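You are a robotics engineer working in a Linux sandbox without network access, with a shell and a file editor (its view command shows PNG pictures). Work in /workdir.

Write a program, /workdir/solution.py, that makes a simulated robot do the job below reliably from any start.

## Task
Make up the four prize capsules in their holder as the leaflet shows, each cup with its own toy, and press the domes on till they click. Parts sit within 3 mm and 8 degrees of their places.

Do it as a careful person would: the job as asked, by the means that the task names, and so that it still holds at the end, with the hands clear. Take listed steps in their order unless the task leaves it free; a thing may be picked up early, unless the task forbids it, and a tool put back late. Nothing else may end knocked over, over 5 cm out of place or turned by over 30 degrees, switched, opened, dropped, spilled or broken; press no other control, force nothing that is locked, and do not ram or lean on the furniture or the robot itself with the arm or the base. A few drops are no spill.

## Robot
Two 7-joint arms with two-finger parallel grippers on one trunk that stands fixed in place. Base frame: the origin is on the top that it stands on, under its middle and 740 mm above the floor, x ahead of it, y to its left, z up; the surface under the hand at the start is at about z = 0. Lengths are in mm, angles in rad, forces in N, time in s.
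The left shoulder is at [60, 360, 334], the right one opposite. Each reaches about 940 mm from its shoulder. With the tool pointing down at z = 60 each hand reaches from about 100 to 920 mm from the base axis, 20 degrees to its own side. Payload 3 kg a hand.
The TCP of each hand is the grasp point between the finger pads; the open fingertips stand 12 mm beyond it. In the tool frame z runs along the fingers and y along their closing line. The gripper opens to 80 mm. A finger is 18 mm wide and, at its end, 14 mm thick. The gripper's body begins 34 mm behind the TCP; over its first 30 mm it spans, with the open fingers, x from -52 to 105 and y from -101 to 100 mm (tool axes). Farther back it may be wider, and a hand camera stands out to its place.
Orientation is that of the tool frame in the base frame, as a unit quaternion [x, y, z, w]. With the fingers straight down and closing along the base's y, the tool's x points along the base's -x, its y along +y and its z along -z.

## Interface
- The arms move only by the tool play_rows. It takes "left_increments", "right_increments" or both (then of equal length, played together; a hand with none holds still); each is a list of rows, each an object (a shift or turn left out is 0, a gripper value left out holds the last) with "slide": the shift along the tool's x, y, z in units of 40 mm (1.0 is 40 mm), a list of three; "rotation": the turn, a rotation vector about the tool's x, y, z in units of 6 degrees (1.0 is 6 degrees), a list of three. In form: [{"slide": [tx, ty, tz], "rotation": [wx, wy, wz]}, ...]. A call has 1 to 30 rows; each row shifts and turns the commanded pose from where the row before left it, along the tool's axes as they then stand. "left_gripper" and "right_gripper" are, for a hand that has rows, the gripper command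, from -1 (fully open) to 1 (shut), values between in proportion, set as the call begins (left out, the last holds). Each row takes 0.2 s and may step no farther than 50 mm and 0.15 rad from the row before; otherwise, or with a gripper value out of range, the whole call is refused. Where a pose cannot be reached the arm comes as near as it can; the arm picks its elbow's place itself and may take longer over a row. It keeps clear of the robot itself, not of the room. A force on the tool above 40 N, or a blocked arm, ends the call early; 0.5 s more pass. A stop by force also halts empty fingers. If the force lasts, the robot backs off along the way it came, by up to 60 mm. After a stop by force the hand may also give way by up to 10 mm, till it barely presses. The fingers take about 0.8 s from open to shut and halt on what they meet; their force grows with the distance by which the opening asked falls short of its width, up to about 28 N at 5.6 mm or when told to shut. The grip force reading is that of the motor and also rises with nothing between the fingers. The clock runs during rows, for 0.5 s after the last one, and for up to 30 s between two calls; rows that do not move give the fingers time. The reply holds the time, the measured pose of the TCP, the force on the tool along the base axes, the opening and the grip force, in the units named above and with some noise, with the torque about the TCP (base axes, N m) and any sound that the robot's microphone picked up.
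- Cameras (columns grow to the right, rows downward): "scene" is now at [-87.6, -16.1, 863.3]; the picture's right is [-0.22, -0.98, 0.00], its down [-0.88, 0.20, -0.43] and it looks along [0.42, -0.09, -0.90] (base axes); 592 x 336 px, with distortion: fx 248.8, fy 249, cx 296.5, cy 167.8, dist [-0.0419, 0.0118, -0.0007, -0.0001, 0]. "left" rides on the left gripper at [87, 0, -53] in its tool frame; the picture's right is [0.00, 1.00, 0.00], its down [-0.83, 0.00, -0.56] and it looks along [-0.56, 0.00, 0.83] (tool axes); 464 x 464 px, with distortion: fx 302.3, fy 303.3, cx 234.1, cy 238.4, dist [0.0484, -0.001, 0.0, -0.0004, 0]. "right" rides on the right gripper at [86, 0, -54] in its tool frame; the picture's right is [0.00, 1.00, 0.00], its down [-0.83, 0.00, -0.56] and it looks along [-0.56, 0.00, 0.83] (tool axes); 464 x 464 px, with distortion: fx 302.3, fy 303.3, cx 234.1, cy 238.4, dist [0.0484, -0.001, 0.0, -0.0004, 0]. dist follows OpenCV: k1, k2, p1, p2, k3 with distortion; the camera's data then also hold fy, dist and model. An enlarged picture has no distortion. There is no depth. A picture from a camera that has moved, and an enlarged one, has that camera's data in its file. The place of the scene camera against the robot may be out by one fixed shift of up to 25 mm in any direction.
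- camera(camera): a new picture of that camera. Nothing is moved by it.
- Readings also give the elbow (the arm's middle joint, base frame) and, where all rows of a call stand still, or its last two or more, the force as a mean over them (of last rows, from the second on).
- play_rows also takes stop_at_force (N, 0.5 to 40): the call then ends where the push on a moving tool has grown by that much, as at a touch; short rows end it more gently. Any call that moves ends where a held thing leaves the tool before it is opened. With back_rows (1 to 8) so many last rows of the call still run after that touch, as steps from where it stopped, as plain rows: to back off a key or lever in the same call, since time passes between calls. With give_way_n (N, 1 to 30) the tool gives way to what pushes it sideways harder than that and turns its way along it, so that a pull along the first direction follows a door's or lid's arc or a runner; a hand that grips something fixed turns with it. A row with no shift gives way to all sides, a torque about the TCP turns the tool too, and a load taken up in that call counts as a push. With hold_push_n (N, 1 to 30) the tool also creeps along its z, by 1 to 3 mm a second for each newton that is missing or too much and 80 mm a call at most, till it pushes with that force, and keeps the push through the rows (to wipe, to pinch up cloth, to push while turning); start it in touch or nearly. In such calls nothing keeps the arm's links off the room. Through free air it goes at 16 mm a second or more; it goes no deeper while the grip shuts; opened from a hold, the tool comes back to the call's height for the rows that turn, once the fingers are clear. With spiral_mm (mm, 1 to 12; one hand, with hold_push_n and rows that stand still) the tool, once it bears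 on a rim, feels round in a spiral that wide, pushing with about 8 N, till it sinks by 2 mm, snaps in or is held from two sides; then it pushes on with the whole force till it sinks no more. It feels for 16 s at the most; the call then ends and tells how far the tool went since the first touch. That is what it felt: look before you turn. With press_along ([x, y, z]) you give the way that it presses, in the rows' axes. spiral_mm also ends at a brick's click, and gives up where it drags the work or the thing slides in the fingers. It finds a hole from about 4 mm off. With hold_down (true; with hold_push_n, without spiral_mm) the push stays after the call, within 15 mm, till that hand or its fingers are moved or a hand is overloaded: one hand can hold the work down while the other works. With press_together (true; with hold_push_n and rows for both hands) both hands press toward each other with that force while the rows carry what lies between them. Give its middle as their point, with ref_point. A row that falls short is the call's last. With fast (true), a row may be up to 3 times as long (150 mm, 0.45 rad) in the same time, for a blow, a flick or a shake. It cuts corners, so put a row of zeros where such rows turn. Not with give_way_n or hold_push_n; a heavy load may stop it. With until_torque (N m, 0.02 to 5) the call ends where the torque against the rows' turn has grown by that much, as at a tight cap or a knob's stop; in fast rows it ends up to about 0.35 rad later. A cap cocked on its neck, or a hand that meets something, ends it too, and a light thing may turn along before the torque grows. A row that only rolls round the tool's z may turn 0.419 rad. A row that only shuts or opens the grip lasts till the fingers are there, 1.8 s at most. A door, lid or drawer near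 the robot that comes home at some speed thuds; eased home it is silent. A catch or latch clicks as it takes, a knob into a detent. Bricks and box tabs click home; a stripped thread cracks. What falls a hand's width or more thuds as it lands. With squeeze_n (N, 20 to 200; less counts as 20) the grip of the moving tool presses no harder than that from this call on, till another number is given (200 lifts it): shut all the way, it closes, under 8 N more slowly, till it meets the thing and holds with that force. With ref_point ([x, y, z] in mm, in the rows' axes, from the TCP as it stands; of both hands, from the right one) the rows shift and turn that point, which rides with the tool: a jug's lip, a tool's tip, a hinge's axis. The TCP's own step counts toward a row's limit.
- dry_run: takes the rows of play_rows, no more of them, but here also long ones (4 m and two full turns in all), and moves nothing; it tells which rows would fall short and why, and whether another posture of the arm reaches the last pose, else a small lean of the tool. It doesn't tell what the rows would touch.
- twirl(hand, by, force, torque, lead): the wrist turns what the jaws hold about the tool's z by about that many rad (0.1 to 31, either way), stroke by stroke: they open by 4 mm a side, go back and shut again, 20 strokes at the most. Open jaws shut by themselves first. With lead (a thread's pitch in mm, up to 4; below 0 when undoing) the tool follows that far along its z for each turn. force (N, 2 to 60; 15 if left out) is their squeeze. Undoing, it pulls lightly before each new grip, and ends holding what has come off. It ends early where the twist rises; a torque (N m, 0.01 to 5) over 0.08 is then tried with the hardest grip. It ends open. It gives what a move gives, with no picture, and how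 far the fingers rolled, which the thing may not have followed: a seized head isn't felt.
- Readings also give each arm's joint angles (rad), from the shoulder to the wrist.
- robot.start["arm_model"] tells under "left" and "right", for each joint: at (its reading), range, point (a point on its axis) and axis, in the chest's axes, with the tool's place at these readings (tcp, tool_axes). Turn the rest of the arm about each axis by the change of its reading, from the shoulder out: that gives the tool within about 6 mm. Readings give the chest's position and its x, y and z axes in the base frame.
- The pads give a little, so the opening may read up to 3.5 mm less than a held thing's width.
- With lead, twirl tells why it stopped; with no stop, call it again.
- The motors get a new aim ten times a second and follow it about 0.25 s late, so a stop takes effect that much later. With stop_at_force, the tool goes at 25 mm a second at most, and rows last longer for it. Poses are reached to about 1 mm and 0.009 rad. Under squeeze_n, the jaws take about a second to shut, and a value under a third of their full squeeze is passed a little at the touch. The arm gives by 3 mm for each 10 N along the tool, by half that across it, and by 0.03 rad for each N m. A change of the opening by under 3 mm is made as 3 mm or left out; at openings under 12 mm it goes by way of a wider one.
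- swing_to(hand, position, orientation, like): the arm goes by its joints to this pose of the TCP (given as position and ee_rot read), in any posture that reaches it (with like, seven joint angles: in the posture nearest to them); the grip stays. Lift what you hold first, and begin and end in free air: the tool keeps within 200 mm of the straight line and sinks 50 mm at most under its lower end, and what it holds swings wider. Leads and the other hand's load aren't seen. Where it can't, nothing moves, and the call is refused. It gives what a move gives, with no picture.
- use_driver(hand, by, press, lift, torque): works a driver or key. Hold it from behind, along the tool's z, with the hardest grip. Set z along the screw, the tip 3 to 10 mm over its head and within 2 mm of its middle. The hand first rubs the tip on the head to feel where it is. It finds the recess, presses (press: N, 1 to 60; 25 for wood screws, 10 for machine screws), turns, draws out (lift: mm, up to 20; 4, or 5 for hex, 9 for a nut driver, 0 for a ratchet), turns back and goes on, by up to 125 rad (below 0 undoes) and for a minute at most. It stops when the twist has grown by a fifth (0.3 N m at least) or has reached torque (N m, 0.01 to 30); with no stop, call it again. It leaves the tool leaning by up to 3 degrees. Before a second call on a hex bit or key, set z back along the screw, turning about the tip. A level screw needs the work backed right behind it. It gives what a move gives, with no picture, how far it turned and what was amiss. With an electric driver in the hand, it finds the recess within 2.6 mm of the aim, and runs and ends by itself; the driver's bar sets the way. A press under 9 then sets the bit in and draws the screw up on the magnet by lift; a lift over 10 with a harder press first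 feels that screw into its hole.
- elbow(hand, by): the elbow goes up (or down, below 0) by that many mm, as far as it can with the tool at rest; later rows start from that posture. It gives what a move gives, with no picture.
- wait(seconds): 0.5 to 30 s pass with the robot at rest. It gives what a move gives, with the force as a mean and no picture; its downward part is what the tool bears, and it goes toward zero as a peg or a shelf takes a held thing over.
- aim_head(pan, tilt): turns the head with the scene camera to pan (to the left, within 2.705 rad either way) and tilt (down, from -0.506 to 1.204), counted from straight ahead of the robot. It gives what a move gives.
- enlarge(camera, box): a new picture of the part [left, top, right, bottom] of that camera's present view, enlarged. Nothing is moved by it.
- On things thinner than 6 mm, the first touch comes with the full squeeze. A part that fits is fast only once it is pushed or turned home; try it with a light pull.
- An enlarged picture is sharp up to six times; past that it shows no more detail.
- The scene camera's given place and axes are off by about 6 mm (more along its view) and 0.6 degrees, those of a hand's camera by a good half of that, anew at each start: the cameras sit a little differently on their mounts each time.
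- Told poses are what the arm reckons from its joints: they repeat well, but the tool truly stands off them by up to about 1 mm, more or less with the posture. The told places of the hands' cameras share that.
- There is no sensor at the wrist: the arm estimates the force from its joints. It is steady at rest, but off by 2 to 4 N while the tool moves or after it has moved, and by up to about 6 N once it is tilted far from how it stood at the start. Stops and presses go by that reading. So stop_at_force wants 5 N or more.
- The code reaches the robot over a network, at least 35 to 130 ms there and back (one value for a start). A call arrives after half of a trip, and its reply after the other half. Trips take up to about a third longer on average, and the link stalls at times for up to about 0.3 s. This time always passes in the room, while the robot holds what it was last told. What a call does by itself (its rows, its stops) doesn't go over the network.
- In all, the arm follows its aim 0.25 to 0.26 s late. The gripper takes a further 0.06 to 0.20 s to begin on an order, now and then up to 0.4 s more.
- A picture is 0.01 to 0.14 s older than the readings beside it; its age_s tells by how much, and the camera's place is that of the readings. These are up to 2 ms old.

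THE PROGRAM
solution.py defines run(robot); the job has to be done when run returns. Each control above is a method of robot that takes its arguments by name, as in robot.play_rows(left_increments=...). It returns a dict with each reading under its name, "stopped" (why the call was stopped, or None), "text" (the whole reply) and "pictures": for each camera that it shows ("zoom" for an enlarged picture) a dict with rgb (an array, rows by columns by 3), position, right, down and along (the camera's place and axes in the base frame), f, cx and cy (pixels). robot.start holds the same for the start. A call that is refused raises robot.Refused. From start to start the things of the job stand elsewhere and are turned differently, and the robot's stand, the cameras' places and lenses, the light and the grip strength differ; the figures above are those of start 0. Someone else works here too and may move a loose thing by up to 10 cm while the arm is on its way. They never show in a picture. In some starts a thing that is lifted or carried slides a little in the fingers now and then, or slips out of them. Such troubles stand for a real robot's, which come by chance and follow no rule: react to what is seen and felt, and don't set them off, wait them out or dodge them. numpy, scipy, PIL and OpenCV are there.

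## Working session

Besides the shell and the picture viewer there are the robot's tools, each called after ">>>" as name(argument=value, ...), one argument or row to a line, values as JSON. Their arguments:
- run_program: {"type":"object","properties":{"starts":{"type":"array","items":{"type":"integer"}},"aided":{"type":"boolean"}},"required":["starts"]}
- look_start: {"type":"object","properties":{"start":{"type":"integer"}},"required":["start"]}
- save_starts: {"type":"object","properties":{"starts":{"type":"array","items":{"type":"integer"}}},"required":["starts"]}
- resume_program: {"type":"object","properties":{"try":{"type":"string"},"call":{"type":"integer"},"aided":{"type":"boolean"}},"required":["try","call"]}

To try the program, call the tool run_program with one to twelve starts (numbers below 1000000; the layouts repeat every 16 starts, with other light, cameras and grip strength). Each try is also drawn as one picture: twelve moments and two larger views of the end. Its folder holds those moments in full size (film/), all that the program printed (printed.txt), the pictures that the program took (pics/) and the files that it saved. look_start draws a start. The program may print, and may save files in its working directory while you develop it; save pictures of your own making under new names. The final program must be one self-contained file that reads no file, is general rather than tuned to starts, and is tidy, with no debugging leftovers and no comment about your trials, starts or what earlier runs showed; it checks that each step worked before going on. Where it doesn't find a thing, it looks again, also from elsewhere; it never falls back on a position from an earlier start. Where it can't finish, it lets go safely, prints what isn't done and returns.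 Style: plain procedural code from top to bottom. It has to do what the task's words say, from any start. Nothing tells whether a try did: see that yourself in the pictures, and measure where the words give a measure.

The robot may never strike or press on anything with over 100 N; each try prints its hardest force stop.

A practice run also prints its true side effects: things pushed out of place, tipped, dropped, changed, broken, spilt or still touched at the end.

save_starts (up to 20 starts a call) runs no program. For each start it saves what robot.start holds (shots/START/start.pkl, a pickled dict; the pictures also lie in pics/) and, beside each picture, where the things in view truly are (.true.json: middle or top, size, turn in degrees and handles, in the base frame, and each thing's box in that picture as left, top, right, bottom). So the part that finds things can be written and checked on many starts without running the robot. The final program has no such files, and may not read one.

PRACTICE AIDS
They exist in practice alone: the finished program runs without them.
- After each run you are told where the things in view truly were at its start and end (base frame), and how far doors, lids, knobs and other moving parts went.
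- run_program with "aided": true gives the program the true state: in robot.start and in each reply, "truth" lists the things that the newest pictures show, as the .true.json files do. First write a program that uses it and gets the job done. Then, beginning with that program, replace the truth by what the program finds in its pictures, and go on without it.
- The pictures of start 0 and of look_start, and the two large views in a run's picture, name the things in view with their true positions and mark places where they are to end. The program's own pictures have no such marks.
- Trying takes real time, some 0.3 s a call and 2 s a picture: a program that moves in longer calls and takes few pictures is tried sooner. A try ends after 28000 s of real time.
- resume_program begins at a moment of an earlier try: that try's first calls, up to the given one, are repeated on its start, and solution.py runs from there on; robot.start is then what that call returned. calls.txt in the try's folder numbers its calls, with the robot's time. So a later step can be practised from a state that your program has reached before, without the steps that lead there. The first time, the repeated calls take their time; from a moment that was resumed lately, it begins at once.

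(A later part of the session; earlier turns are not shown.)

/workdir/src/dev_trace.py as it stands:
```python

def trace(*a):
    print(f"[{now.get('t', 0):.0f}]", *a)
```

View /workdir/pics/a.png

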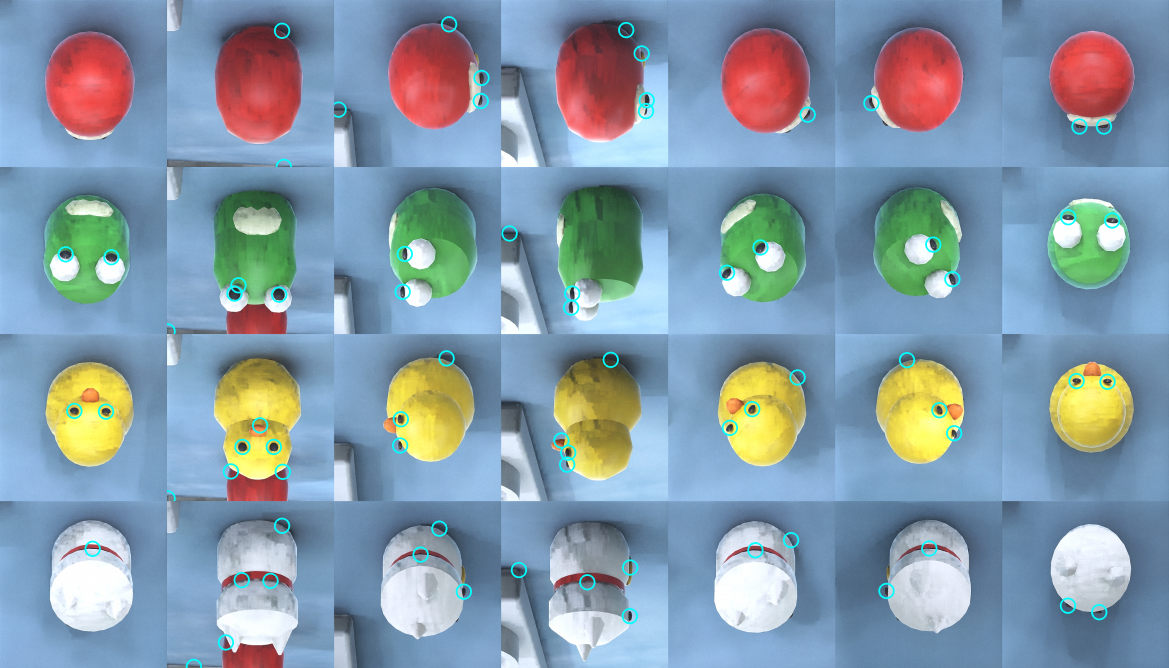

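```bash
cd /workdir && cat mk.sh && ls src && wc -l src/* && cat src/10_head.py src/20_kin.py
```

```text
#!/bin/bash
cat src/[0-8]*.py src/dev_trace.py "$@" > solution.py; python3 -m py_compile solution.py
10_head.py
20_kin.py
30_move.py
40_see.py
50_find.py
55_measure.py
dev_trace.py
   64 src/10_head.py
  200 src/20_kin.py
  137 src/30_move.py
   96 src/40_see.py
   97 src/50_find.py
  116 src/55_measure.py
    4 src/dev_trace.py
  714 total
"""Make up four prize capsules in their holder as the leaflet shows.

The head camera finds the parts and reads the leaflet. Each hand's camera is calibrated on the
holder and then measures every part before the grip, in the grip and in its place.
Lengths are in mm and angles in rad, in the base frame unless a name says otherwise.
"""
import cv2
import numpy as np
from scipy import ndimage
from scipy.spatial.transform import Rotation

HANDS = ("left", "right")
UP = np.array([0.0, 0.0, 1.0])
TIP = 12.0                  # the fingertips stand this far beyond the TCP

TABLE = np.array([112.0, 135.0, 150.0])     # colour of the table's top in white light
SHEET = (420, 297)                          # width and height of the leaflet
SHEET_LEAN = 0.47                           # how far it leans back
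PITCH = 80.0                                # from seat to seat
FLOOR = 12.0                                # height of a seat's floor

# Pale round bands: radius, height over the thing's foot, half width, half height, and the sides
# (-1 inner, 1 outer) that show as edges.
BANDS = {"seat": (29.75, 21.3, 1.75, 0.0, (-1, 1)),
         "cup": (21.7, 26.0, 0.5, 0.0, (-1,)),
         "dome": (26.35, 1.5, 0.05, 1.45, (-1, 1))}

CUPS = ("pink cup", "blue cup", "orange cup", "purple cup")
TOYS = ("doll", "cat", "chick", "frog")
HUES = {"pink cup": (338, 15), "blue cup": (220, 16), "orange cup": (21, 13), "purple cup": (268, 22),
        "doll": (2, 13), "chick": (48, 14), "frog": (118, 38)}      # middle and spread in degrees

now = {}                    # the robot, its newest readings and its arm models
world = {}                  # what has been found: holder, leaflet, parts, camera corrections


class Stuck(Exception):
    """A step can't be done."""


def wrap(angle):
    return (angle + np.pi) % (2 * np.pi) - np.pi


def heading(angle):
    return np.array([np.cos(angle), np.sin(angle)])


def bearing(vector):
    return np.arctan2(vector[1], vector[0])


def at(xy, z):
    return np.array([xy[0], xy[1], z], float)


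def apart(a, b):
    """Distance of two points as seen from above."""
    return float(np.hypot(a[0] - b[0], a[1] - b[1]))


def other(hand):
    return HANDS[1 - HANDS.index(hand)]


# ---------------------------------------------------------------- the arms' geometry

def pointing_down(yaw):
    """Tool orientation with the fingers down and the hand's camera looking along `yaw`."""
    return Rotation.from_euler("z", yaw) * Rotation.from_euler("y", np.pi)


def read_arm_models(start):
    chest, axes = np.array(start["chest position"]), np.array(start["chest axes"])
    for hand in HANDS:
        model = start["arm_model"][hand]
        now[hand] = {"at": np.array(model["at"]), "range": np.array(model["range"]),
                     "point": chest + np.array(model["point"]) @ axes,
                     "axis": np.array(model["axis"]) @ axes,
                     "tcp": chest + np.array(model["tcp"]) @ axes,
                     "tool": (np.array(model["tool_axes"]) @ axes).T, "load": 0.0}


def shoulder(hand):
    return now[hand]["point"][1]


def joints(hand):
    return np.array(now[hand + "_joint angles"])


def position(hand):
    return np.array(now[hand + "_position"])


def orientation(hand):
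    return Rotation.from_quat(now[hand + "_ee_rot"])


def yaw_of(hand):
    return bearing(-orientation(hand).as_matrix()[:, 0])


def forward(hand, postures):
    """For each posture: its joints' points and axes, the TCP and the tool's axes."""
    arm, postures = now[hand], np.atleast_2d(postures)
    turn, shift = np.tile(np.eye(3), (len(postures), 1, 1)), np.zeros((len(postures), 3))
    points, axes = [], []
    for point, axis, angles in zip(arm["point"], arm["axis"], (postures - arm["at"]).T):
        points.append(turn @ point + shift)
        axes.append(turn @ axis)
        turn = turn @ Rotation.from_rotvec(angles[:, None] * axis).as_matrix()
        shift = points[-1] - turn @ point
    return np.stack(points, 1), np.stack(axes, 1), turn @ arm["tcp"] + shift, turn @ arm["tool"]


def reach_down(hand, seeds, target, upright=300.0, rounds=30):
    """Bend each seed, its forearm roll kept, till the tool points down at `target`.

    `upright` weighs the tool's lean against the TCP's place.
    """
    postures, free = np.array(seeds, float), [0, 1, 2, 3, 5]
    for _ in range(rounds):
        points, axes, tcp, tool = forward(hand, postures)
        error = np.hstack([target - tcp, -upright * tool[:, :2, 2]])
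        slope = np.concatenate([np.cross(axes, tcp[:, None] - points),
                                upright * np.cross(axes, tool[:, None, :, 2])[..., :2]], 2)[:, free]
        normal = slope @ slope.transpose(0, 2, 1) + 100 * np.eye(5)
        step = np.linalg.solve(normal, slope @ error[..., None])[..., 0]
        postures[:, free] += step / np.maximum(1, np.abs(step).max(1) / 0.3)[:, None]
    return postures, (np.linalg.norm(error, axis=1) < 1.5) & (tool[:, 2, 2] < 0)


def rolled_to(hand, postures, yaws):
    """The postures with the last joint set so that the hand has these yaws."""
    postures = np.array(postures, float)
    _, axes, _, tool = forward(hand, postures)
    turn = (yaws - bearing(-tool[:, :, 0].T)) * np.sign(axes[:, 6, 2])
    middle = now[hand]["range"][6].mean()
    postures[:, 6] = middle + wrap(postures[:, 6] + turn - middle)
    return postures


def joint_margin(hand, postures):
    limits = now[hand]["range"]
    return np.minimum(postures - limits[:, 0], limits[:, 1] - postures)


def plain_posture(hand, direction):
    """Elbow up and wrist straight, with the arm turned to `direction`."""
    return np.array([direction * np.sign(now[hand]["axis"][0][2]), 0.2, 0, 2.3, 0, 0.64, 0])


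def parked_posture(hand, facing):
    """The hand high at its own side, and the shoulder leaning away from `facing`, narrow side on."""
    aside = 0.45 * np.sign(shoulder(hand)[1])
    sense = np.sign(now[hand]["axis"][0][2])
    turn = wrap(aside - facing)
    return np.array([sense * facing, -0.25, sense * turn, 1.85 + 0.25 * np.cos(turn), 0, 1.29, 0])


# ---------------------------------------------------------------- clearance

MAST = np.vstack([[[0, 0, 0, 52], [0, 0, 35, 52]], np.linspace([20, 0, 100, 42], [-110, 0, 860, 42], 20)])
PALM = ([[0, y, z, 31] for y in (-74, -37, 0, 37, 74) for z in (-64, -90)]
        + [[-32, 0, -66, 26], [87, 0, -56, 24], [55, 0, -80, 18], [0, 0, -135, 45]])


def hand_balls(tcp, tool, gap, load=0.0):
    """Balls (x, y, z, radius) that cover the hand and a load that hangs so far below the TCP."""
    fingers = [[x, side * (gap / 2 + out), z, radius] for side in (-1, 1)
               for x, out, z, radius in ((-3, 7, 4, 8), (3, 7, 4, 8), (0, 15, -18, 14))]
    balls = np.array(fingers + PALM + [[0, 0, load - 26, 26]] * bool(load), float)
    middles = tcp[:, None] + balls[:, :3] @ tool.transpose(0, 2, 1)
    return np.concatenate([middles, np.broadcast_to(balls[:, 3:], (len(tcp), len(balls), 1))], 2)


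def arm_balls(hand, postures):
    """Balls that cover the arm's stand, its upper arm and its forearm, for each posture."""
    points, axes, tcp, tool = forward(hand, postures)
    top, elbow, wrist = points[:, 1], points[:, 3], points[:, 5]
    foot, back = top * [1, 1, 0], tcp - 245 * tool[:, :, 2]
    stand = [(foot + 40 * UP, foot + 100 * UP, 80), (foot + 150 * UP, top, 62),
             (top - 72 * axes[:, 1], top + 72 * axes[:, 1], 58)]
    upper = [(top, points[:, 2], 60), (elbow - 58 * axes[:, 3], elbow + 58 * axes[:, 3], 55)]
    lower = [(elbow, wrist, 58), (wrist - 55 * axes[:, 5], wrist + 55 * axes[:, 5], 48),
             (back, tcp - 160 * tool[:, :, 2], 46)]

    def strung(rods):
        return np.stack([np.column_stack([a + share * (b - a), np.full(len(a), radius)])
                         for a, b, radius in rods for share in np.linspace(0, 1, 5)], 1)

    return strung(stand), strung(upper), strung(lower)


def between(balls, others):
    """The least gap between two sets of balls, for each pose."""
    middles = np.linalg.norm(balls[:, :, None, :3] - others[:, None, :, :3], axis=3)
    return (middles - balls[:, :, None, 3] - others[:, None, :, 3]).min((1, 2))


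def robot_clearance(hand, postures, idle_posture):
    """How far the arm stays from the mast, its own stand and the other arm."""
    stand, upper, lower = arm_balls(hand, postures)
    palm = hand_balls(*forward(hand, postures)[2:], 80)
    idle = np.concatenate([*arm_balls(other(hand), idle_posture), MAST[None],
                           hand_balls(*forward(other(hand), idle_posture)[2:], 80)], 1)
    return np.minimum(between(np.concatenate([upper, lower, palm], 1), idle),
                      between(np.concatenate([lower[:, 3:], palm], 1), stand))


def leaflet_clearance(balls):
    if "leaflet" not in world:
        return np.full(len(balls), np.inf)
    foot, across, upward = world["leaflet"]
    offset = balls[..., :3] - foot
    outside = np.maximum.reduce([offset @ np.cross(across, upward), offset[..., 2] - SHEET[1] * upward[2],
                                 np.abs(offset @ across) - SHEET[0] / 2])
    return (outside - balls[..., 3]).min(1)


def post_clearance(balls, posts):
    """How far the balls stay from upright cylinders (x, y, radius, height)."""
    if not len(posts):
        return np.full(len(balls), np.inf)
    posts = np.array(posts, float)
    beside = np.linalg.norm(balls[:, :, None, :2] - posts[:, :2], axis=3) - posts[:, 2]
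    above = balls[:, :, None, 2] - posts[:, 3]
    return (np.hypot(np.maximum(beside, 0), np.maximum(above, 0)) - balls[:, :, None, 3]).min((1, 2))


def ways_to(hand, spot, low, high, yaws, gap, posts):
    """Ways for a hand to come down on `spot` from TCP height `high` to `low`, best first."""
    direction = bearing(spot - shoulder(hand)[:2])
    seeds = [plain_posture(hand, direction) + [-swivel, 0, swivel, 0, roll, 0, 0]
             for roll in (0, -0.6, 0.6, -1.2, 1.2, -1.7, 1.7, -2.1, 2.1, -2.5, 2.5, -2.7, 2.7)
             for swivel in (0, -0.7, 0.7)]
    tops, top_ok = reach_down(hand, seeds, at(spot, high))
    bottoms, bottom_ok = reach_down(hand, tops, at(spot, low))
    margin = np.minimum(joint_margin(hand, tops), joint_margin(hand, bottoms))[:, :6].min(1)
    elbow = np.minimum(forward(hand, tops)[0][:, 3, 2], forward(hand, bottoms)[0][:, 3, 2])
    cost = (np.abs(tops[:, 4]) + 0.3 * np.abs(tops[:, 2]) + 2 * np.abs(tops - bottoms).max(1)
            + 12 * np.maximum(0, 0.2 - margin) + 3 * np.maximum(0, 0.2 - tops[:, 5])
            + 2 * np.maximum(0, 1.1 - tops[:, 3]))
    usable = np.flatnonzero(top_ok & bottom_ok & (margin > 0.03) & (elbow > 350))
    kept = []
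    for index in usable[np.argsort(cost[usable])]:
        if len(kept) < 6 and all(np.abs(tops[index] - tops[k]).max() > 0.2 for k in kept):
            kept.append(index)
    facing = bearing(spot - shoulder(other(hand))[:2])
    idle = parked_posture(other(hand), facing)
    ways = []
    for index in kept:
        top, bottom = (rolled_to(hand, np.tile(q[index], (len(yaws), 1)), yaws) for q in (tops, bottoms))
        roll = np.minimum(joint_margin(hand, top), joint_margin(hand, bottom))[:, 6]
        own = np.minimum(robot_clearance(hand, top, idle), robot_clearance(hand, bottom, idle))
        balls = hand_balls(*forward(hand, bottom)[2:], gap)
        sheet, things = leaflet_clearance(balls), post_clearance(balls, posts)
        total = (cost[index] + 3 * np.maximum(0, 0.6 - roll) + 0.06 * np.maximum(0, 45 - own)
                 + 0.05 * np.maximum(0, 40 - sheet) + 0.25 * np.maximum(0, 10 - things))
        fits = (roll > 0.15) & (np.abs(top[:, 6] - bottom[:, 6]) < 2) & (own > -10) & (sheet > 5) & (things > 0)
        ways += [{"hand": hand, "target": at(spot, high), "yaw": yaws[k], "posture": top[k],
                  "facing": facing, "cost": total[k], "own": own[k]} for k in np.flatnonzero(fits)]
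    return sorted(ways, key=lambda way: way["cost"])
```

```bash
cd /workdir && cat src/30_move.py src/40_see.py src/dev_trace.py
```

```text
# ---------------------------------------------------------------- moving

def call(name, **arguments):
    """Use one of the robot's controls and keep its readings."""
    reply = getattr(now["robot"], name)(**arguments)
    now.update({key: value for key, value in reply.items() if key != "pictures"})
    return reply


def take_aim_from_readings(hand):
    now[hand]["aim"] = (position(hand), orientation(hand))


def rows_between(start, end, pace):
    """Rows along the straight line between two poses, none longer than `pace`."""
    shift, turn = end[0] - start[0], (start[1].inv() * end[1]).as_rotvec()
    count = int(np.ceil(max(np.linalg.norm(shift) / pace, np.linalg.norm(turn) / 0.14, 1e-6)))
    return [{"slide": ((start[1] * Rotation.from_rotvec(turn * k / count)).inv().apply(shift) / count / 40).tolist(),
             "rotation": (turn / count / np.radians(6)).tolist()} for k in range(count)]


def move(hand, *targets, yaw=None, pace=25.0, **options):
    """Go through the targets in straight lines. Tells whether the hand got to the last."""
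    pose, rows = now[hand]["aim"], []
    for target in targets:
        goal = (np.array(target, float), pose[1] if yaw is None else pointing_down(yaw))
        rows += rows_between(pose, goal, pace)
        pose = goal
    for first in range(0, len(rows), 29):
        reply = call("play_rows", **{hand + "_increments": rows[first:first + 29] + [{}]}, **options)
        now["snaps"] += "snap" in reply["text"] or "click" in reply["text"]
        if reply["stopped"] or "out of reach" in reply["text"]:
            take_aim_from_readings(hand)
            return False
    now[hand]["aim"] = pose
    return True


def set_fingers(hand, gap, **options):
    call("play_rows", **{hand + "_increments": [{}] * 7, hand + "_gripper": 1 - gap / 40}, **options)
    return now[hand + "_finger_gap"]


def clearances(hand, postures):
    """For each posture: the gaps to the robot, to the leaflet and to what stands on the table."""
    balls = hand_balls(*forward(hand, postures)[2:], 80, now[hand]["load"])
    return np.column_stack([robot_clearance(hand, postures, joints(other(hand))), leaflet_clearance(balls),
                            post_clearance(balls, skyline())])


def swing_margin(hand, start, end, needed):
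    """By how much a swing between two postures beats the needed gaps and keeps near its chord."""
    postures = np.linspace(start, end, 14)
    tcp = forward(hand, postures)[2]
    stray = np.linalg.norm(tcp - np.linspace(tcp[0], tcp[-1], 14), axis=1).max()
    sag = tcp[[0, -1], 2].min() - tcp[:, 2].min()
    return min((clearances(hand, postures) - needed).min(), 160 - stray, 40 - sag)


def swing(hand, posture, target=None, yaw=None):
    """One swing by the joints to a posture. Tells whether the robot took it."""
    _, _, tcp, tool = forward(hand, posture)
    target = tcp[0] if target is None else target
    turned = Rotation.from_matrix(tool[0]) if yaw is None else pointing_down(yaw)
    try:
        reply = call("swing_to", hand=hand, position=target.tolist(), orientation=turned.as_quat().tolist(),
                     like=posture.tolist())
    except now["robot"].Refused as refusal:
        trace("refused", refusal)
        return False
    trace("swing", hand, np.round(target), np.round(posture, 2), joints(hand), reply["stopped"])
    if reply["stopped"] or np.linalg.norm(position(hand) - target) > 4:
        take_aim_from_readings(hand)
        return False
    now[hand]["aim"] = (target, turned)
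    return True


def halfway_postures(hand, start, end, needed):
    """Clear postures about midway between two others, and how far out of the way each is."""
    ends, seed = forward(hand, [start, end])[2], (start + end) / 2
    outward = at(heading(bearing(ends.mean(0) - shoulder(hand))), 0)
    offsets = np.array([out * outward + rise * UP for rise in (4, 25, 80, 170) for out in (0, 50, -70, 130, -170)])
    postures = reach_down(hand, np.tile(seed, (len(offsets), 1)), ends.mean(0) + offsets, upright=2.0, rounds=6)[0]
    postures = np.clip(postures, *(now[hand]["range"] + [0.03, -0.03]).T)
    clear = (clearances(hand, postures) - needed).min(1) > 0
    return postures[clear], np.linalg.norm(offsets[clear] * [0.5, 0.5, 1], axis=1)


def route(hand, start, end, needed, splits=3):
    """The postures to swing through, as few and as low as leave the way clear; None if there are none."""
    if swing_margin(hand, start, end, needed) > 0:
        return [end]
    if not splits:
        return None
    middles, detours = halfway_postures(hand, start, end, needed)
    scores = [min(swing_margin(hand, start, middle, needed), swing_margin(hand, middle, end, needed), 0)
              - 0.15 * detour for middle, detour in zip(middles, detours)]
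    for index in np.argsort(scores)[::-1][:2]:
        first = route(hand, start, middles[index], needed, splits - 1)
        second = first and route(hand, middles[index], end, needed, splits - 1)
        if second:
            return first + second
    return None


def travel(hand, posture, target=None, yaw=None):
    """Swing along a clear route to a posture. Tells whether the hand got there."""
    ends = np.array([joints(hand), posture])
    needed = np.minimum(clearances(hand, ends).min(0) - [6, 3, 4], [15, 30, 15])
    stops = route(hand, *ends, needed)
    for tcp in forward(hand, ends)[2]:
        if not stops:
            direction = bearing(tcp - shoulder(hand))
            spot = shoulder(hand)[:2] + 370 * heading(direction)
            hub = reach_down(hand, [plain_posture(hand, direction)], at(spot, 170))[0][0]
            first, second = route(hand, ends[0], hub, needed), route(hand, hub, ends[1], needed)
            stops = first and second and first + second
    trace("route", stops and len(stops), np.round(needed))
    return bool(stops) and all(swing(hand, via) for via in stops[:-1]) and swing(hand, posture, target, yaw)


def park(hand, facing):
    posture = parked_posture(hand, facing)
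    if np.abs(joints(hand) - posture).max() > 0.25 and not travel(hand, posture):
        raise Stuck(f"the {hand} arm can't get out of the way")


def take_way(way):
    """Get the other arm out of the way, and bring the hand to the way's target in its posture."""
    hand = way["hand"]
    idle = joints(other(hand))
    if position(other(hand))[2] < 300 or robot_clearance(hand, way["posture"], idle)[0] < min(60, way["own"]):
        park(other(hand), way["facing"])
    return travel(hand, way["posture"], way["target"], way["yaw"])


# ---------------------------------------------------------------- pictures

def view_of(picture, camera):
    """A picture with its camera's told place and axes (right, down, along as columns)."""
    left, _, right = np.linalg.svd(np.column_stack([picture["right"], picture["down"], picture["along"]]))
    return {"camera": camera, "rgb": picture["rgb"].astype(np.float32), "f": picture["f"],
            "centre": np.array([picture["cx"], picture["cy"]]),
            "told": (np.array(picture["position"], float), left @ right)}


def camera_pose(view):
    """The camera's place and axes, with the correction found for its mount."""
    (place, axes), fix = view["told"], world.get(view["camera"] + " fix", np.zeros(6))
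    return place + axes @ fix[:3], axes @ Rotation.from_rotvec(fix[3:]).as_matrix()


def project(view, points):
    place, axes = camera_pose(view)
    local = (points - place) @ axes
    return view["centre"] + view["f"] * local[..., :2] / np.maximum(local[..., 2:], 1e-3)


def unproject(view, pixels, z):
    """Where the rays through these pixels meet the level z."""
    place, axes = camera_pose(view)
    flat = (np.asarray(pixels, float) - view["centre"]) / view["f"]
    rays = np.concatenate([flat, np.ones(flat.shape[:-1] + (1,))], -1) @ axes.T
    return place + rays * ((z - place[2]) / rays[..., 2])[..., None]


def sample(view, points, image=None):
    """The picture's values at these points (rows by columns by 3); NaN outside it."""
    pixels = project(view, points).astype(np.float32)
    return cv2.remap(view["rgb"] if image is None else image, pixels[..., 0], pixels[..., 1], cv2.INTER_LINEAR,
                     borderValue=(np.nan,) * 3)


def level_grid(middle, half_size, step, z):
    """Points of a level patch, laid out as the robot sees them: x up the rows, y to the left."""
    xs, ys = (middle[k] - step * np.arange(-round(half_size[k] / step), round(half_size[k] / step) + 1) for k in (0, 1))
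    return np.stack(np.broadcast_arrays(xs[:, None], ys, z), -1)


def against_table(patch, step):
    """A level patch with its light evened out, so that the bare table has its own colour all over."""
    logs = np.log(patch + 4)
    coarse = np.nan_to_num(logs[::4, ::4])
    seen, blue = coarse[..., 0] > 0, coarse[..., 2] - coarse[..., 0]
    usual = np.median(coarse[seen & (np.abs(blue - np.percentile(blue[seen], 88)) < 0.08)], 0)
    ground = usual
    for reach in (0.4, 0.25, 0.12):
        bare = (np.ptp(coarse - ground, axis=2) < 0.12) & (np.abs(coarse - ground).max(2) < reach)
        total = cv2.GaussianBlur(np.dstack([(coarse - usual) * bare[..., None], bare]).astype(np.float32), (0, 0), 12 / step)
        ground = usual + total[..., :3] / (total[..., 3:] + 0.01)
    return np.exp(logs - cv2.resize(ground, patch.shape[1::-1])) * TABLE


def hue_saturation_value(rgb):
    hsv = cv2.cvtColor(np.nan_to_num(rgb).astype(np.float32), cv2.COLOR_RGB2HSV)
    return hsv[..., 0], hsv[..., 1], hsv[..., 2]


def likeness(name, rgb):
    """From 0 to 1: how well each pixel of a balanced picture has the colour of that cup or toy."""
    hue, saturation, value = hue_saturation_value(rgb)
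    if name == "cat":
        return np.clip((0.22 - saturation) / 0.06, 0, 1) * np.clip((value - 150) / 30, 0, 1)
    middle, spread = HUES[name]
    least = 0.36 if name == "blue cup" else 0.22
    off = np.abs((hue - middle + 180) % 360 - 180) / spread
    return np.clip(2.5 - 2 * off, 0, 1) * np.clip((saturation - least) / 0.1, 0, 1)


def ring_mean(image, inner, outer, step, sector=None):
    """The mean of a level patch over a ring, or a sixth of it, round each of its points."""
    size = int(outer / step) + 1
    x, y = np.mgrid[-size:size + 1, -size:size + 1] * step
    radius = np.hypot(x, y)
    kernel = np.clip((outer - radius) / step + 0.5, 0, 1) - (inner > 0) * np.clip((inner - radius) / step + 0.5, 0, 1)
    if sector is not None:
        kernel *= np.abs(wrap(np.arctan2(y, x) - sector * np.pi / 3)) < np.pi / 6
    return cv2.filter2D(image.astype(np.float32), -1, kernel / kernel.sum(), borderType=cv2.BORDER_CONSTANT)


def peak(score):
    return np.unravel_index(np.argmax(score), score.shape)


def mosaic(views, grid, step):
    """The views' pictures of a level patch, joined and balanced."""
    joined = np.full(grid.shape, np.nan, np.float32)
    for view in views:
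        patch = sample(view, grid)
        joined = np.where(np.isnan(patch), joined, patch)
    return against_table(joined, step)

def trace(*a):
    print(f"[{now.get('t', 0):.0f}]", *a)
```

```bash
cd /workdir && cat src/50_find.py src/55_measure.py; cat dv.py
```

```text
# ---------------------------------------------------------------- finding things

def seats_of(holder):
    """The middles of the four seats, from the robot's left to its right."""
    return holder[:2] + np.outer([1.5, 0.5, -0.5, -1.5], PITCH * heading(holder[2] + np.pi / 2))


def find_holder(views, middle, half_size):
    """The holder's place and turn as these views show it, by its four pale rings; or None."""
    step = 1.5
    grid = level_grid(middle, half_size, step, BANDS["seat"][1])
    patch = mosaic(views, grid, step)
    _, saturation, value = hue_saturation_value(patch)
    grey = ring_mean((saturation < 0.14) & (value > 110), 0, 33, step)
    votes = ring_mean(value, 27.5, 32, step) - (ring_mean(value, 22, 26, step) + ring_mean(value, 33, 36, step)) / 2
    votes = np.clip(votes, 0, 40) * np.clip(2 * grey - 1, 0, 1)
    best = (3.0, None)
    for turn in np.radians(np.arange(-20, 20.1, 0.5)):
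        shifted = [cv2.warpAffine(votes, np.array([[1, 0, y / step], [0, 1, x / step]]), votes.shape[::-1])
                   for x, y in seats_of(np.array([0, 0, turn]))]
        score = (np.mean(shifted, 0) + np.min(shifted, 0)) / 2
        if score.max() > best[0]:
            best = (score.max(), np.append(grid[peak(score)][:2], turn))
    trace("holder", best)
    return best[1]


def find_leaflet(views, holder):
    """The middle of the leaflet's lower edge, and the ways across and up its sheet; or None."""
    step = 2.0
    grid = level_grid(holder[:2] + [215, 0], (135, 400), step, 0.0)
    _, saturation, value = hue_saturation_value(mosaic(views, grid, step))
    paper = ndimage.binary_opening((saturation < 0.2) & (value > 135), iterations=1)
    paper = ndimage.binary_opening(ndimage.binary_fill_holes(ndimage.binary_closing(paper, iterations=2)), iterations=9)
    labels, count = ndimage.label(paper)
    if not count:
        return None
    sheet = grid[labels == np.argmax(np.bincount(labels.ravel())[1:]) + 1][:, :2]
    turns = np.radians(np.arange(-30, 30.1, 0.25))
    depths = sheet @ heading(turns)
    turn = turns[np.argmax((depths < np.percentile(depths, 0.3, axis=0) + 8).sum(0))]
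    back, across = heading(turn), heading(turn - np.pi / 2)
    edge = np.percentile(sheet @ back, 0.3)
    width = (sheet @ across)[sheet @ back < edge + 25]
    trace("leaflet width", np.ptp(width))
    if abs(np.ptp(width) - SHEET[0]) > 60:
        return None
    foot = edge * back + (width.min() + width.max()) / 2 * across
    return at(foot, 0), at(across, 0), at(np.sin(SHEET_LEAN) * back, np.cos(SHEET_LEAN))


def open_table(grid):
    """Which points lie clear of the holder, the leaflet and the robot's feet."""
    holder, (foot, across, upward) = world["holder"], world["leaflet"]
    offset = grid[..., :2] - holder[:2]
    clear = (np.abs(offset @ heading(holder[2])) > 40) | (np.abs(offset @ heading(holder[2] + np.pi / 2)) > 186)
    clear &= ((grid - foot)[..., :2] @ upward[:2] < 0) | (np.abs((grid - foot) @ across) > SHEET[0] / 2 + 45)
    for spot, radius in ((shoulder("left"), 95), (shoulder("right"), 95), (np.zeros(2), 60)):
        clear &= np.linalg.norm(grid[..., :2] - spot[:2], axis=2) > radius
    return clear


def dome_scores(patch, step):
    """How much less blue than its surroundings on all sides the table is within a dome's width."""
    change = np.nan_to_num(np.log(patch / TABLE), nan=9)
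    plain = ndimage.binary_erosion((np.abs(change).max(2) < 0.4) & (np.ptp(change, axis=2) < 0.2), iterations=2)
    paler = np.clip(change[..., 0] - change[..., 2], -0.02, 0.12) * plain
    share = ring_mean(plain, 0, 20, step)
    inside = ring_mean(paler, 0, 20, step) / np.maximum(share, 0.75)
    shares = np.array([ring_mean(plain, 32, 42, step, sector) for sector in range(6)])
    around = np.array([ring_mean(paler, 32, 42, step, sector) for sector in range(6)]) / np.maximum(shares, 0.1)
    around = np.sort(np.where(shares > 0.4, around, 0), axis=0)[-2:].mean(0)
    return (inside - around) * ((shares > 0.6).sum(0) >= 3) * (share > 0.6)


def find_parts(views, middle, half_size):
    """The loose parts that these views show: (score, name, place) for each."""
    step = 1.5
    grid = level_grid(middle, half_size, step, 15.0)
    patch = mosaic(views, grid, step)
    clear = open_table(grid)
    hue, saturation, _ = hue_saturation_value(patch)
    table = (np.abs(hue - 204) < 16) & (saturation > 0.13) & (saturation < 0.36)
    found = []
    for name in CUPS + TOYS:
        radius = 26 if name in CUPS else 12
        like = likeness(name, patch)
        score = ring_mean(like, 0, radius, step) - 1.5 * ring_mean(like * clear, radius + 9, radius + 17, step)
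        score *= clear * (ring_mean(table, radius + 9, radius + 20, step) > 0.35)
        found.append((score.max(), name, grid[peak(score)][:2]))
    score = 13 * dome_scores(patch, step) * clear
    for _ in range(6):
        spot = grid[peak(score)][:2]
        found.append((score.max(), "dome", spot))
        score[np.linalg.norm(grid[..., :2] - spot, axis=2) < 48] = 0
    return found

# ---------------------------------------------------------------- measuring things

def band_outline(view, kind, foot, lean=(0, 0), stretch=(0, 0)):
    """The edges of a band in a picture: their pixels, and the directions in which it gets brighter.

    A grip stretches the band along and across the camera's line of sight.
    """
    radius, height, half_width, half_height, sides = BANDS[kind]
    axes = camera_pose(view)[1]
    tipped = (Rotation.from_rotvec([*lean, 0]) * Rotation.from_euler("z", bearing(axes[:, 0]) + np.pi / 2)).as_matrix()
    circle = heading(np.linspace(0, 2 * np.pi, 72, endpoint=False)).T
    outward = circle @ tipped[:, :2].T
    points = foot + (circle * np.add(radius, stretch)) @ tipped[:, :2].T + height * tipped[:, 2]
    middle, wider, higher = project(view, points + np.array([0 * outward, outward, 0 * outward + tipped[:, 2]]))
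    normal = (np.roll(middle, 1, 0) - np.roll(middle, -1, 0)) @ [[0, 1], [-1, 0]]
    normal *= (np.sign(((wider - middle) * normal).sum(1)) / np.linalg.norm(normal, axis=1))[:, None]
    half = (half_width * np.abs(((wider - middle) * normal).sum(1))
            + half_height * np.abs(((higher - middle) * normal).sum(1)))[:, None]
    return np.vstack([middle + side * half * normal for side in sides]), np.vstack([-side * normal for side in sides])


def brightness(view):
    if "brightness" not in view:
        view["brightness"] = cv2.GaussianBlur(40 * np.log(view["rgb"] @ np.float32([0.45, 0.4, 0.15]) + 25), (0, 0), 0.9)
    return view["brightness"]


def edges_near(view, pixels, normals, window):
    """How far along each normal the nearest clear rise in brightness lies; NaN where there is none."""
    steps = np.arange(-window - 1, window + 1.01, 0.25)
    line = pixels[:, None] + steps[:, None] * normals[:, None]
    rise = 4 * np.gradient(ndimage.map_coordinates(brightness(view), [line[..., 1], line[..., 0]], order=1,
                                                   cval=np.nan), axis=1)
    rise = np.nan_to_num(rise) * np.isfinite(rise).all(1)[:, None]
    best = (np.sqrt(np.maximum(rise, 0)) * (1 - 0.4 * (steps / (window + 1)) ** 2)).argmax(1)
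    top = rise[np.arange(len(rise)), best]
    weight = np.maximum(rise - 0.6 * top[:, None], 0) * (np.abs(steps - steps[best][:, None]) <= 1.5)
    return np.where((top > 0.5) & (np.abs(steps[best]) <= window), weight @ steps / (weight.sum(1) + 1e-9), np.nan)


def fit_outlines(outlines, start, leeway, windows):
    """Fit the numbers that `outlines` turns into (view, pixels, normals) to the pictures' edges.

    Gives them, and the share of the outlines' points that lie on an edge.
    """
    numbers, leeway = np.array(start, float), np.array(leeway, float)
    for window in windows:
        drawn = outlines(numbers)
        pixels, normals = (np.vstack([outline[k] for outline in drawn]) for k in (1, 2))
        offsets = np.concatenate([edges_near(*outline, window) for outline in drawn])
        seen = np.isfinite(offsets)
        slopes = np.array([((np.vstack([outline[1] for outline in outlines(numbers + nudge / 20)]) - pixels) * normals).sum(1)
                           for nudge in np.diag(leeway)]).T[seen] * 20
        misses, drift = offsets[seen], (numbers - start) / leeway
        for _ in range(8):
            weighted = slopes.T / (1 + (misses / max(0.5, window / 4)) ** 2)
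            step = np.linalg.solve(weighted @ slopes + np.eye(len(numbers)), weighted @ offsets[seen] - drift)
            misses = offsets[seen] - slopes @ step
        numbers = numbers + step * leeway
    inside = ((pixels > 3) & (pixels < np.array(drawn[0][0]["rgb"].shape[1::-1]) - 4)).all(1)
    return numbers, (np.abs(misses) < 1).sum() / max(inside.sum(), len(inside) / 3)


def band_votes(view, kind, foot, reach):
    """Where, within `reach` of `foot` and at its height, the picture shows such a band best."""
    radius, height, half_width, half_height, sides = BANDS[kind]
    step, size = 0.5, int((radius + 5) / 0.5)
    grid = level_grid(foot, [reach + size * step] * 2, step, foot[2] + height)
    slopes = np.nan_to_num(np.gradient(cv2.GaussianBlur(sample(view, grid, brightness(view)), (0, 0), 0.8)))
    slopes /= np.maximum(np.hypot(*slopes), 1.5)
    offsets = np.mgrid[-size:size + 1, -size:size + 1] * step
    distance = np.hypot(*offsets) + 1e-9
    weight = sum(-side * np.exp(-((distance - radius - side * (half_width + half_height / 2)) / 0.5) ** 2) for side in sides)
    votes = sum(cv2.matchTemplate(slope.astype(np.float32), (weight * offset / distance).astype(np.float32), cv2.TM_CCORR)
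                for slope, offset in zip(slopes, offsets)) / np.abs(weight).sum()
    return votes.max(), at(grid[size:, size:][peak(votes)], foot[2])


def measure_band(view, kind, foot, reach, drops=(0,), free=False):
    """A cup's or dome's foot, its lean, and the share of its band that shows there.

    It is sought within `reach` of `foot`, and so far below it as `drops` say. Unless it is
    `free`, it is taken to stand upright at that height.
    """
    start = max((band_votes(view, kind, foot - drop * UP, reach) for drop in drops), key=lambda vote: vote[0])[1]
    numbers, share = fit_outlines(lambda trial: [(view, *band_outline(view, kind, trial[:3], trial[3:]))],
                                  [*start, 0, 0], [3, 3] + ([3, 0.1, 0.1] if free else [0.01, 1e-4, 1e-4]),
                                  (6, 4, 2.5, 2) if free else (4, 2.5, 2))
    return numbers[:3], numbers[3:], share


def dark_spots(view, middle):
    """The pixels of the small black spots near a point."""
    scale = view["f"] / np.linalg.norm(middle - camera_pose(view)[0])
    value = cv2.GaussianBlur(view["rgb"].max(2), (0, 0), 0.15 * scale)
    size = 2 * int(2.4 * scale) + 1
    around = cv2.morphologyEx(value, cv2.MORPH_CLOSE, cv2.getStructuringElement(cv2.MORPH_ELLIPSE, (size, size)))
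    depth = np.maximum(0.62 - value / (around + 1), 0) * (around > 60)
    labels, count = ndimage.label(depth > 0)
    indices = np.arange(1, count + 1)
    areas = ndimage.sum(depth > 0, labels, indices) / scale ** 2
    kept = indices[(areas > 0.7) & (areas < 11) & (ndimage.maximum(depth, labels, indices) > 0.1)] if count else []
    return np.array(ndimage.center_of_mass(np.minimum(depth, 0.1), labels, kept)).reshape(-1, 2)[:, ::-1]


def fit_camera(camera, views, holder, leeway):
    """Correct a camera's mount from its views of the empty seats. Gives the holder and the fit's share."""
    def outlines(trial):
        world[camera + " fix"] = trial[:6]
        return [(view, *band_outline(view, "seat", at(seat, 0))) for view in views for seat in seats_of(trial[6:])]

    numbers, share = fit_outlines(outlines, [*world.get(camera + " fix", np.zeros(6)), *holder], leeway,
                                  (9, 6, 4, 3, 2, 1.5))
    world[camera + " fix"] = numbers[:6]
    return numbers[6:], share
import json,glob,pickle,sys,time,re
exec(''.join(open(f).read() for f in sorted(glob.glob('/workdir/src/[0-8]*.py'))))
np.set_printoptions(precision=2,suppress=True,linewidth=170)
def trace(*a): print(*a)
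def load_pic(f):
    p=json.load(open(f[:-4]+'.json')); p['rgb']=cv2.imread(f)[...,::-1].copy(); return p
def save(name,ims,cols=None,sc=1):
    cols=cols or len(ims); h=max(i.shape[0] for i in ims); w=max(i.shape[1] for i in ims)
    W=np.zeros((h*((len(ims)+cols-1)//cols),w*cols,3),np.uint8)
    for k,i in enumerate(ims):
        if i.ndim==2: i=np.dstack([i]*3)
        W[(k//cols)*h:(k//cols)*h+i.shape[0],(k%cols)*w:(k%cols)*w+i.shape[1]]=np.clip(i,0,255)
    if sc!=1: W=cv2.resize(W,None,fx=sc,fy=sc,interpolation=cv2.INTER_AREA if sc<1 else cv2.INTER_CUBIC)
    cv2.imwrite(name,W[...,::-1])
def truth0(i): return json.load(open(f'/workdir/shots/{i%16}/pics/000_scene.true.json'))['things']
```

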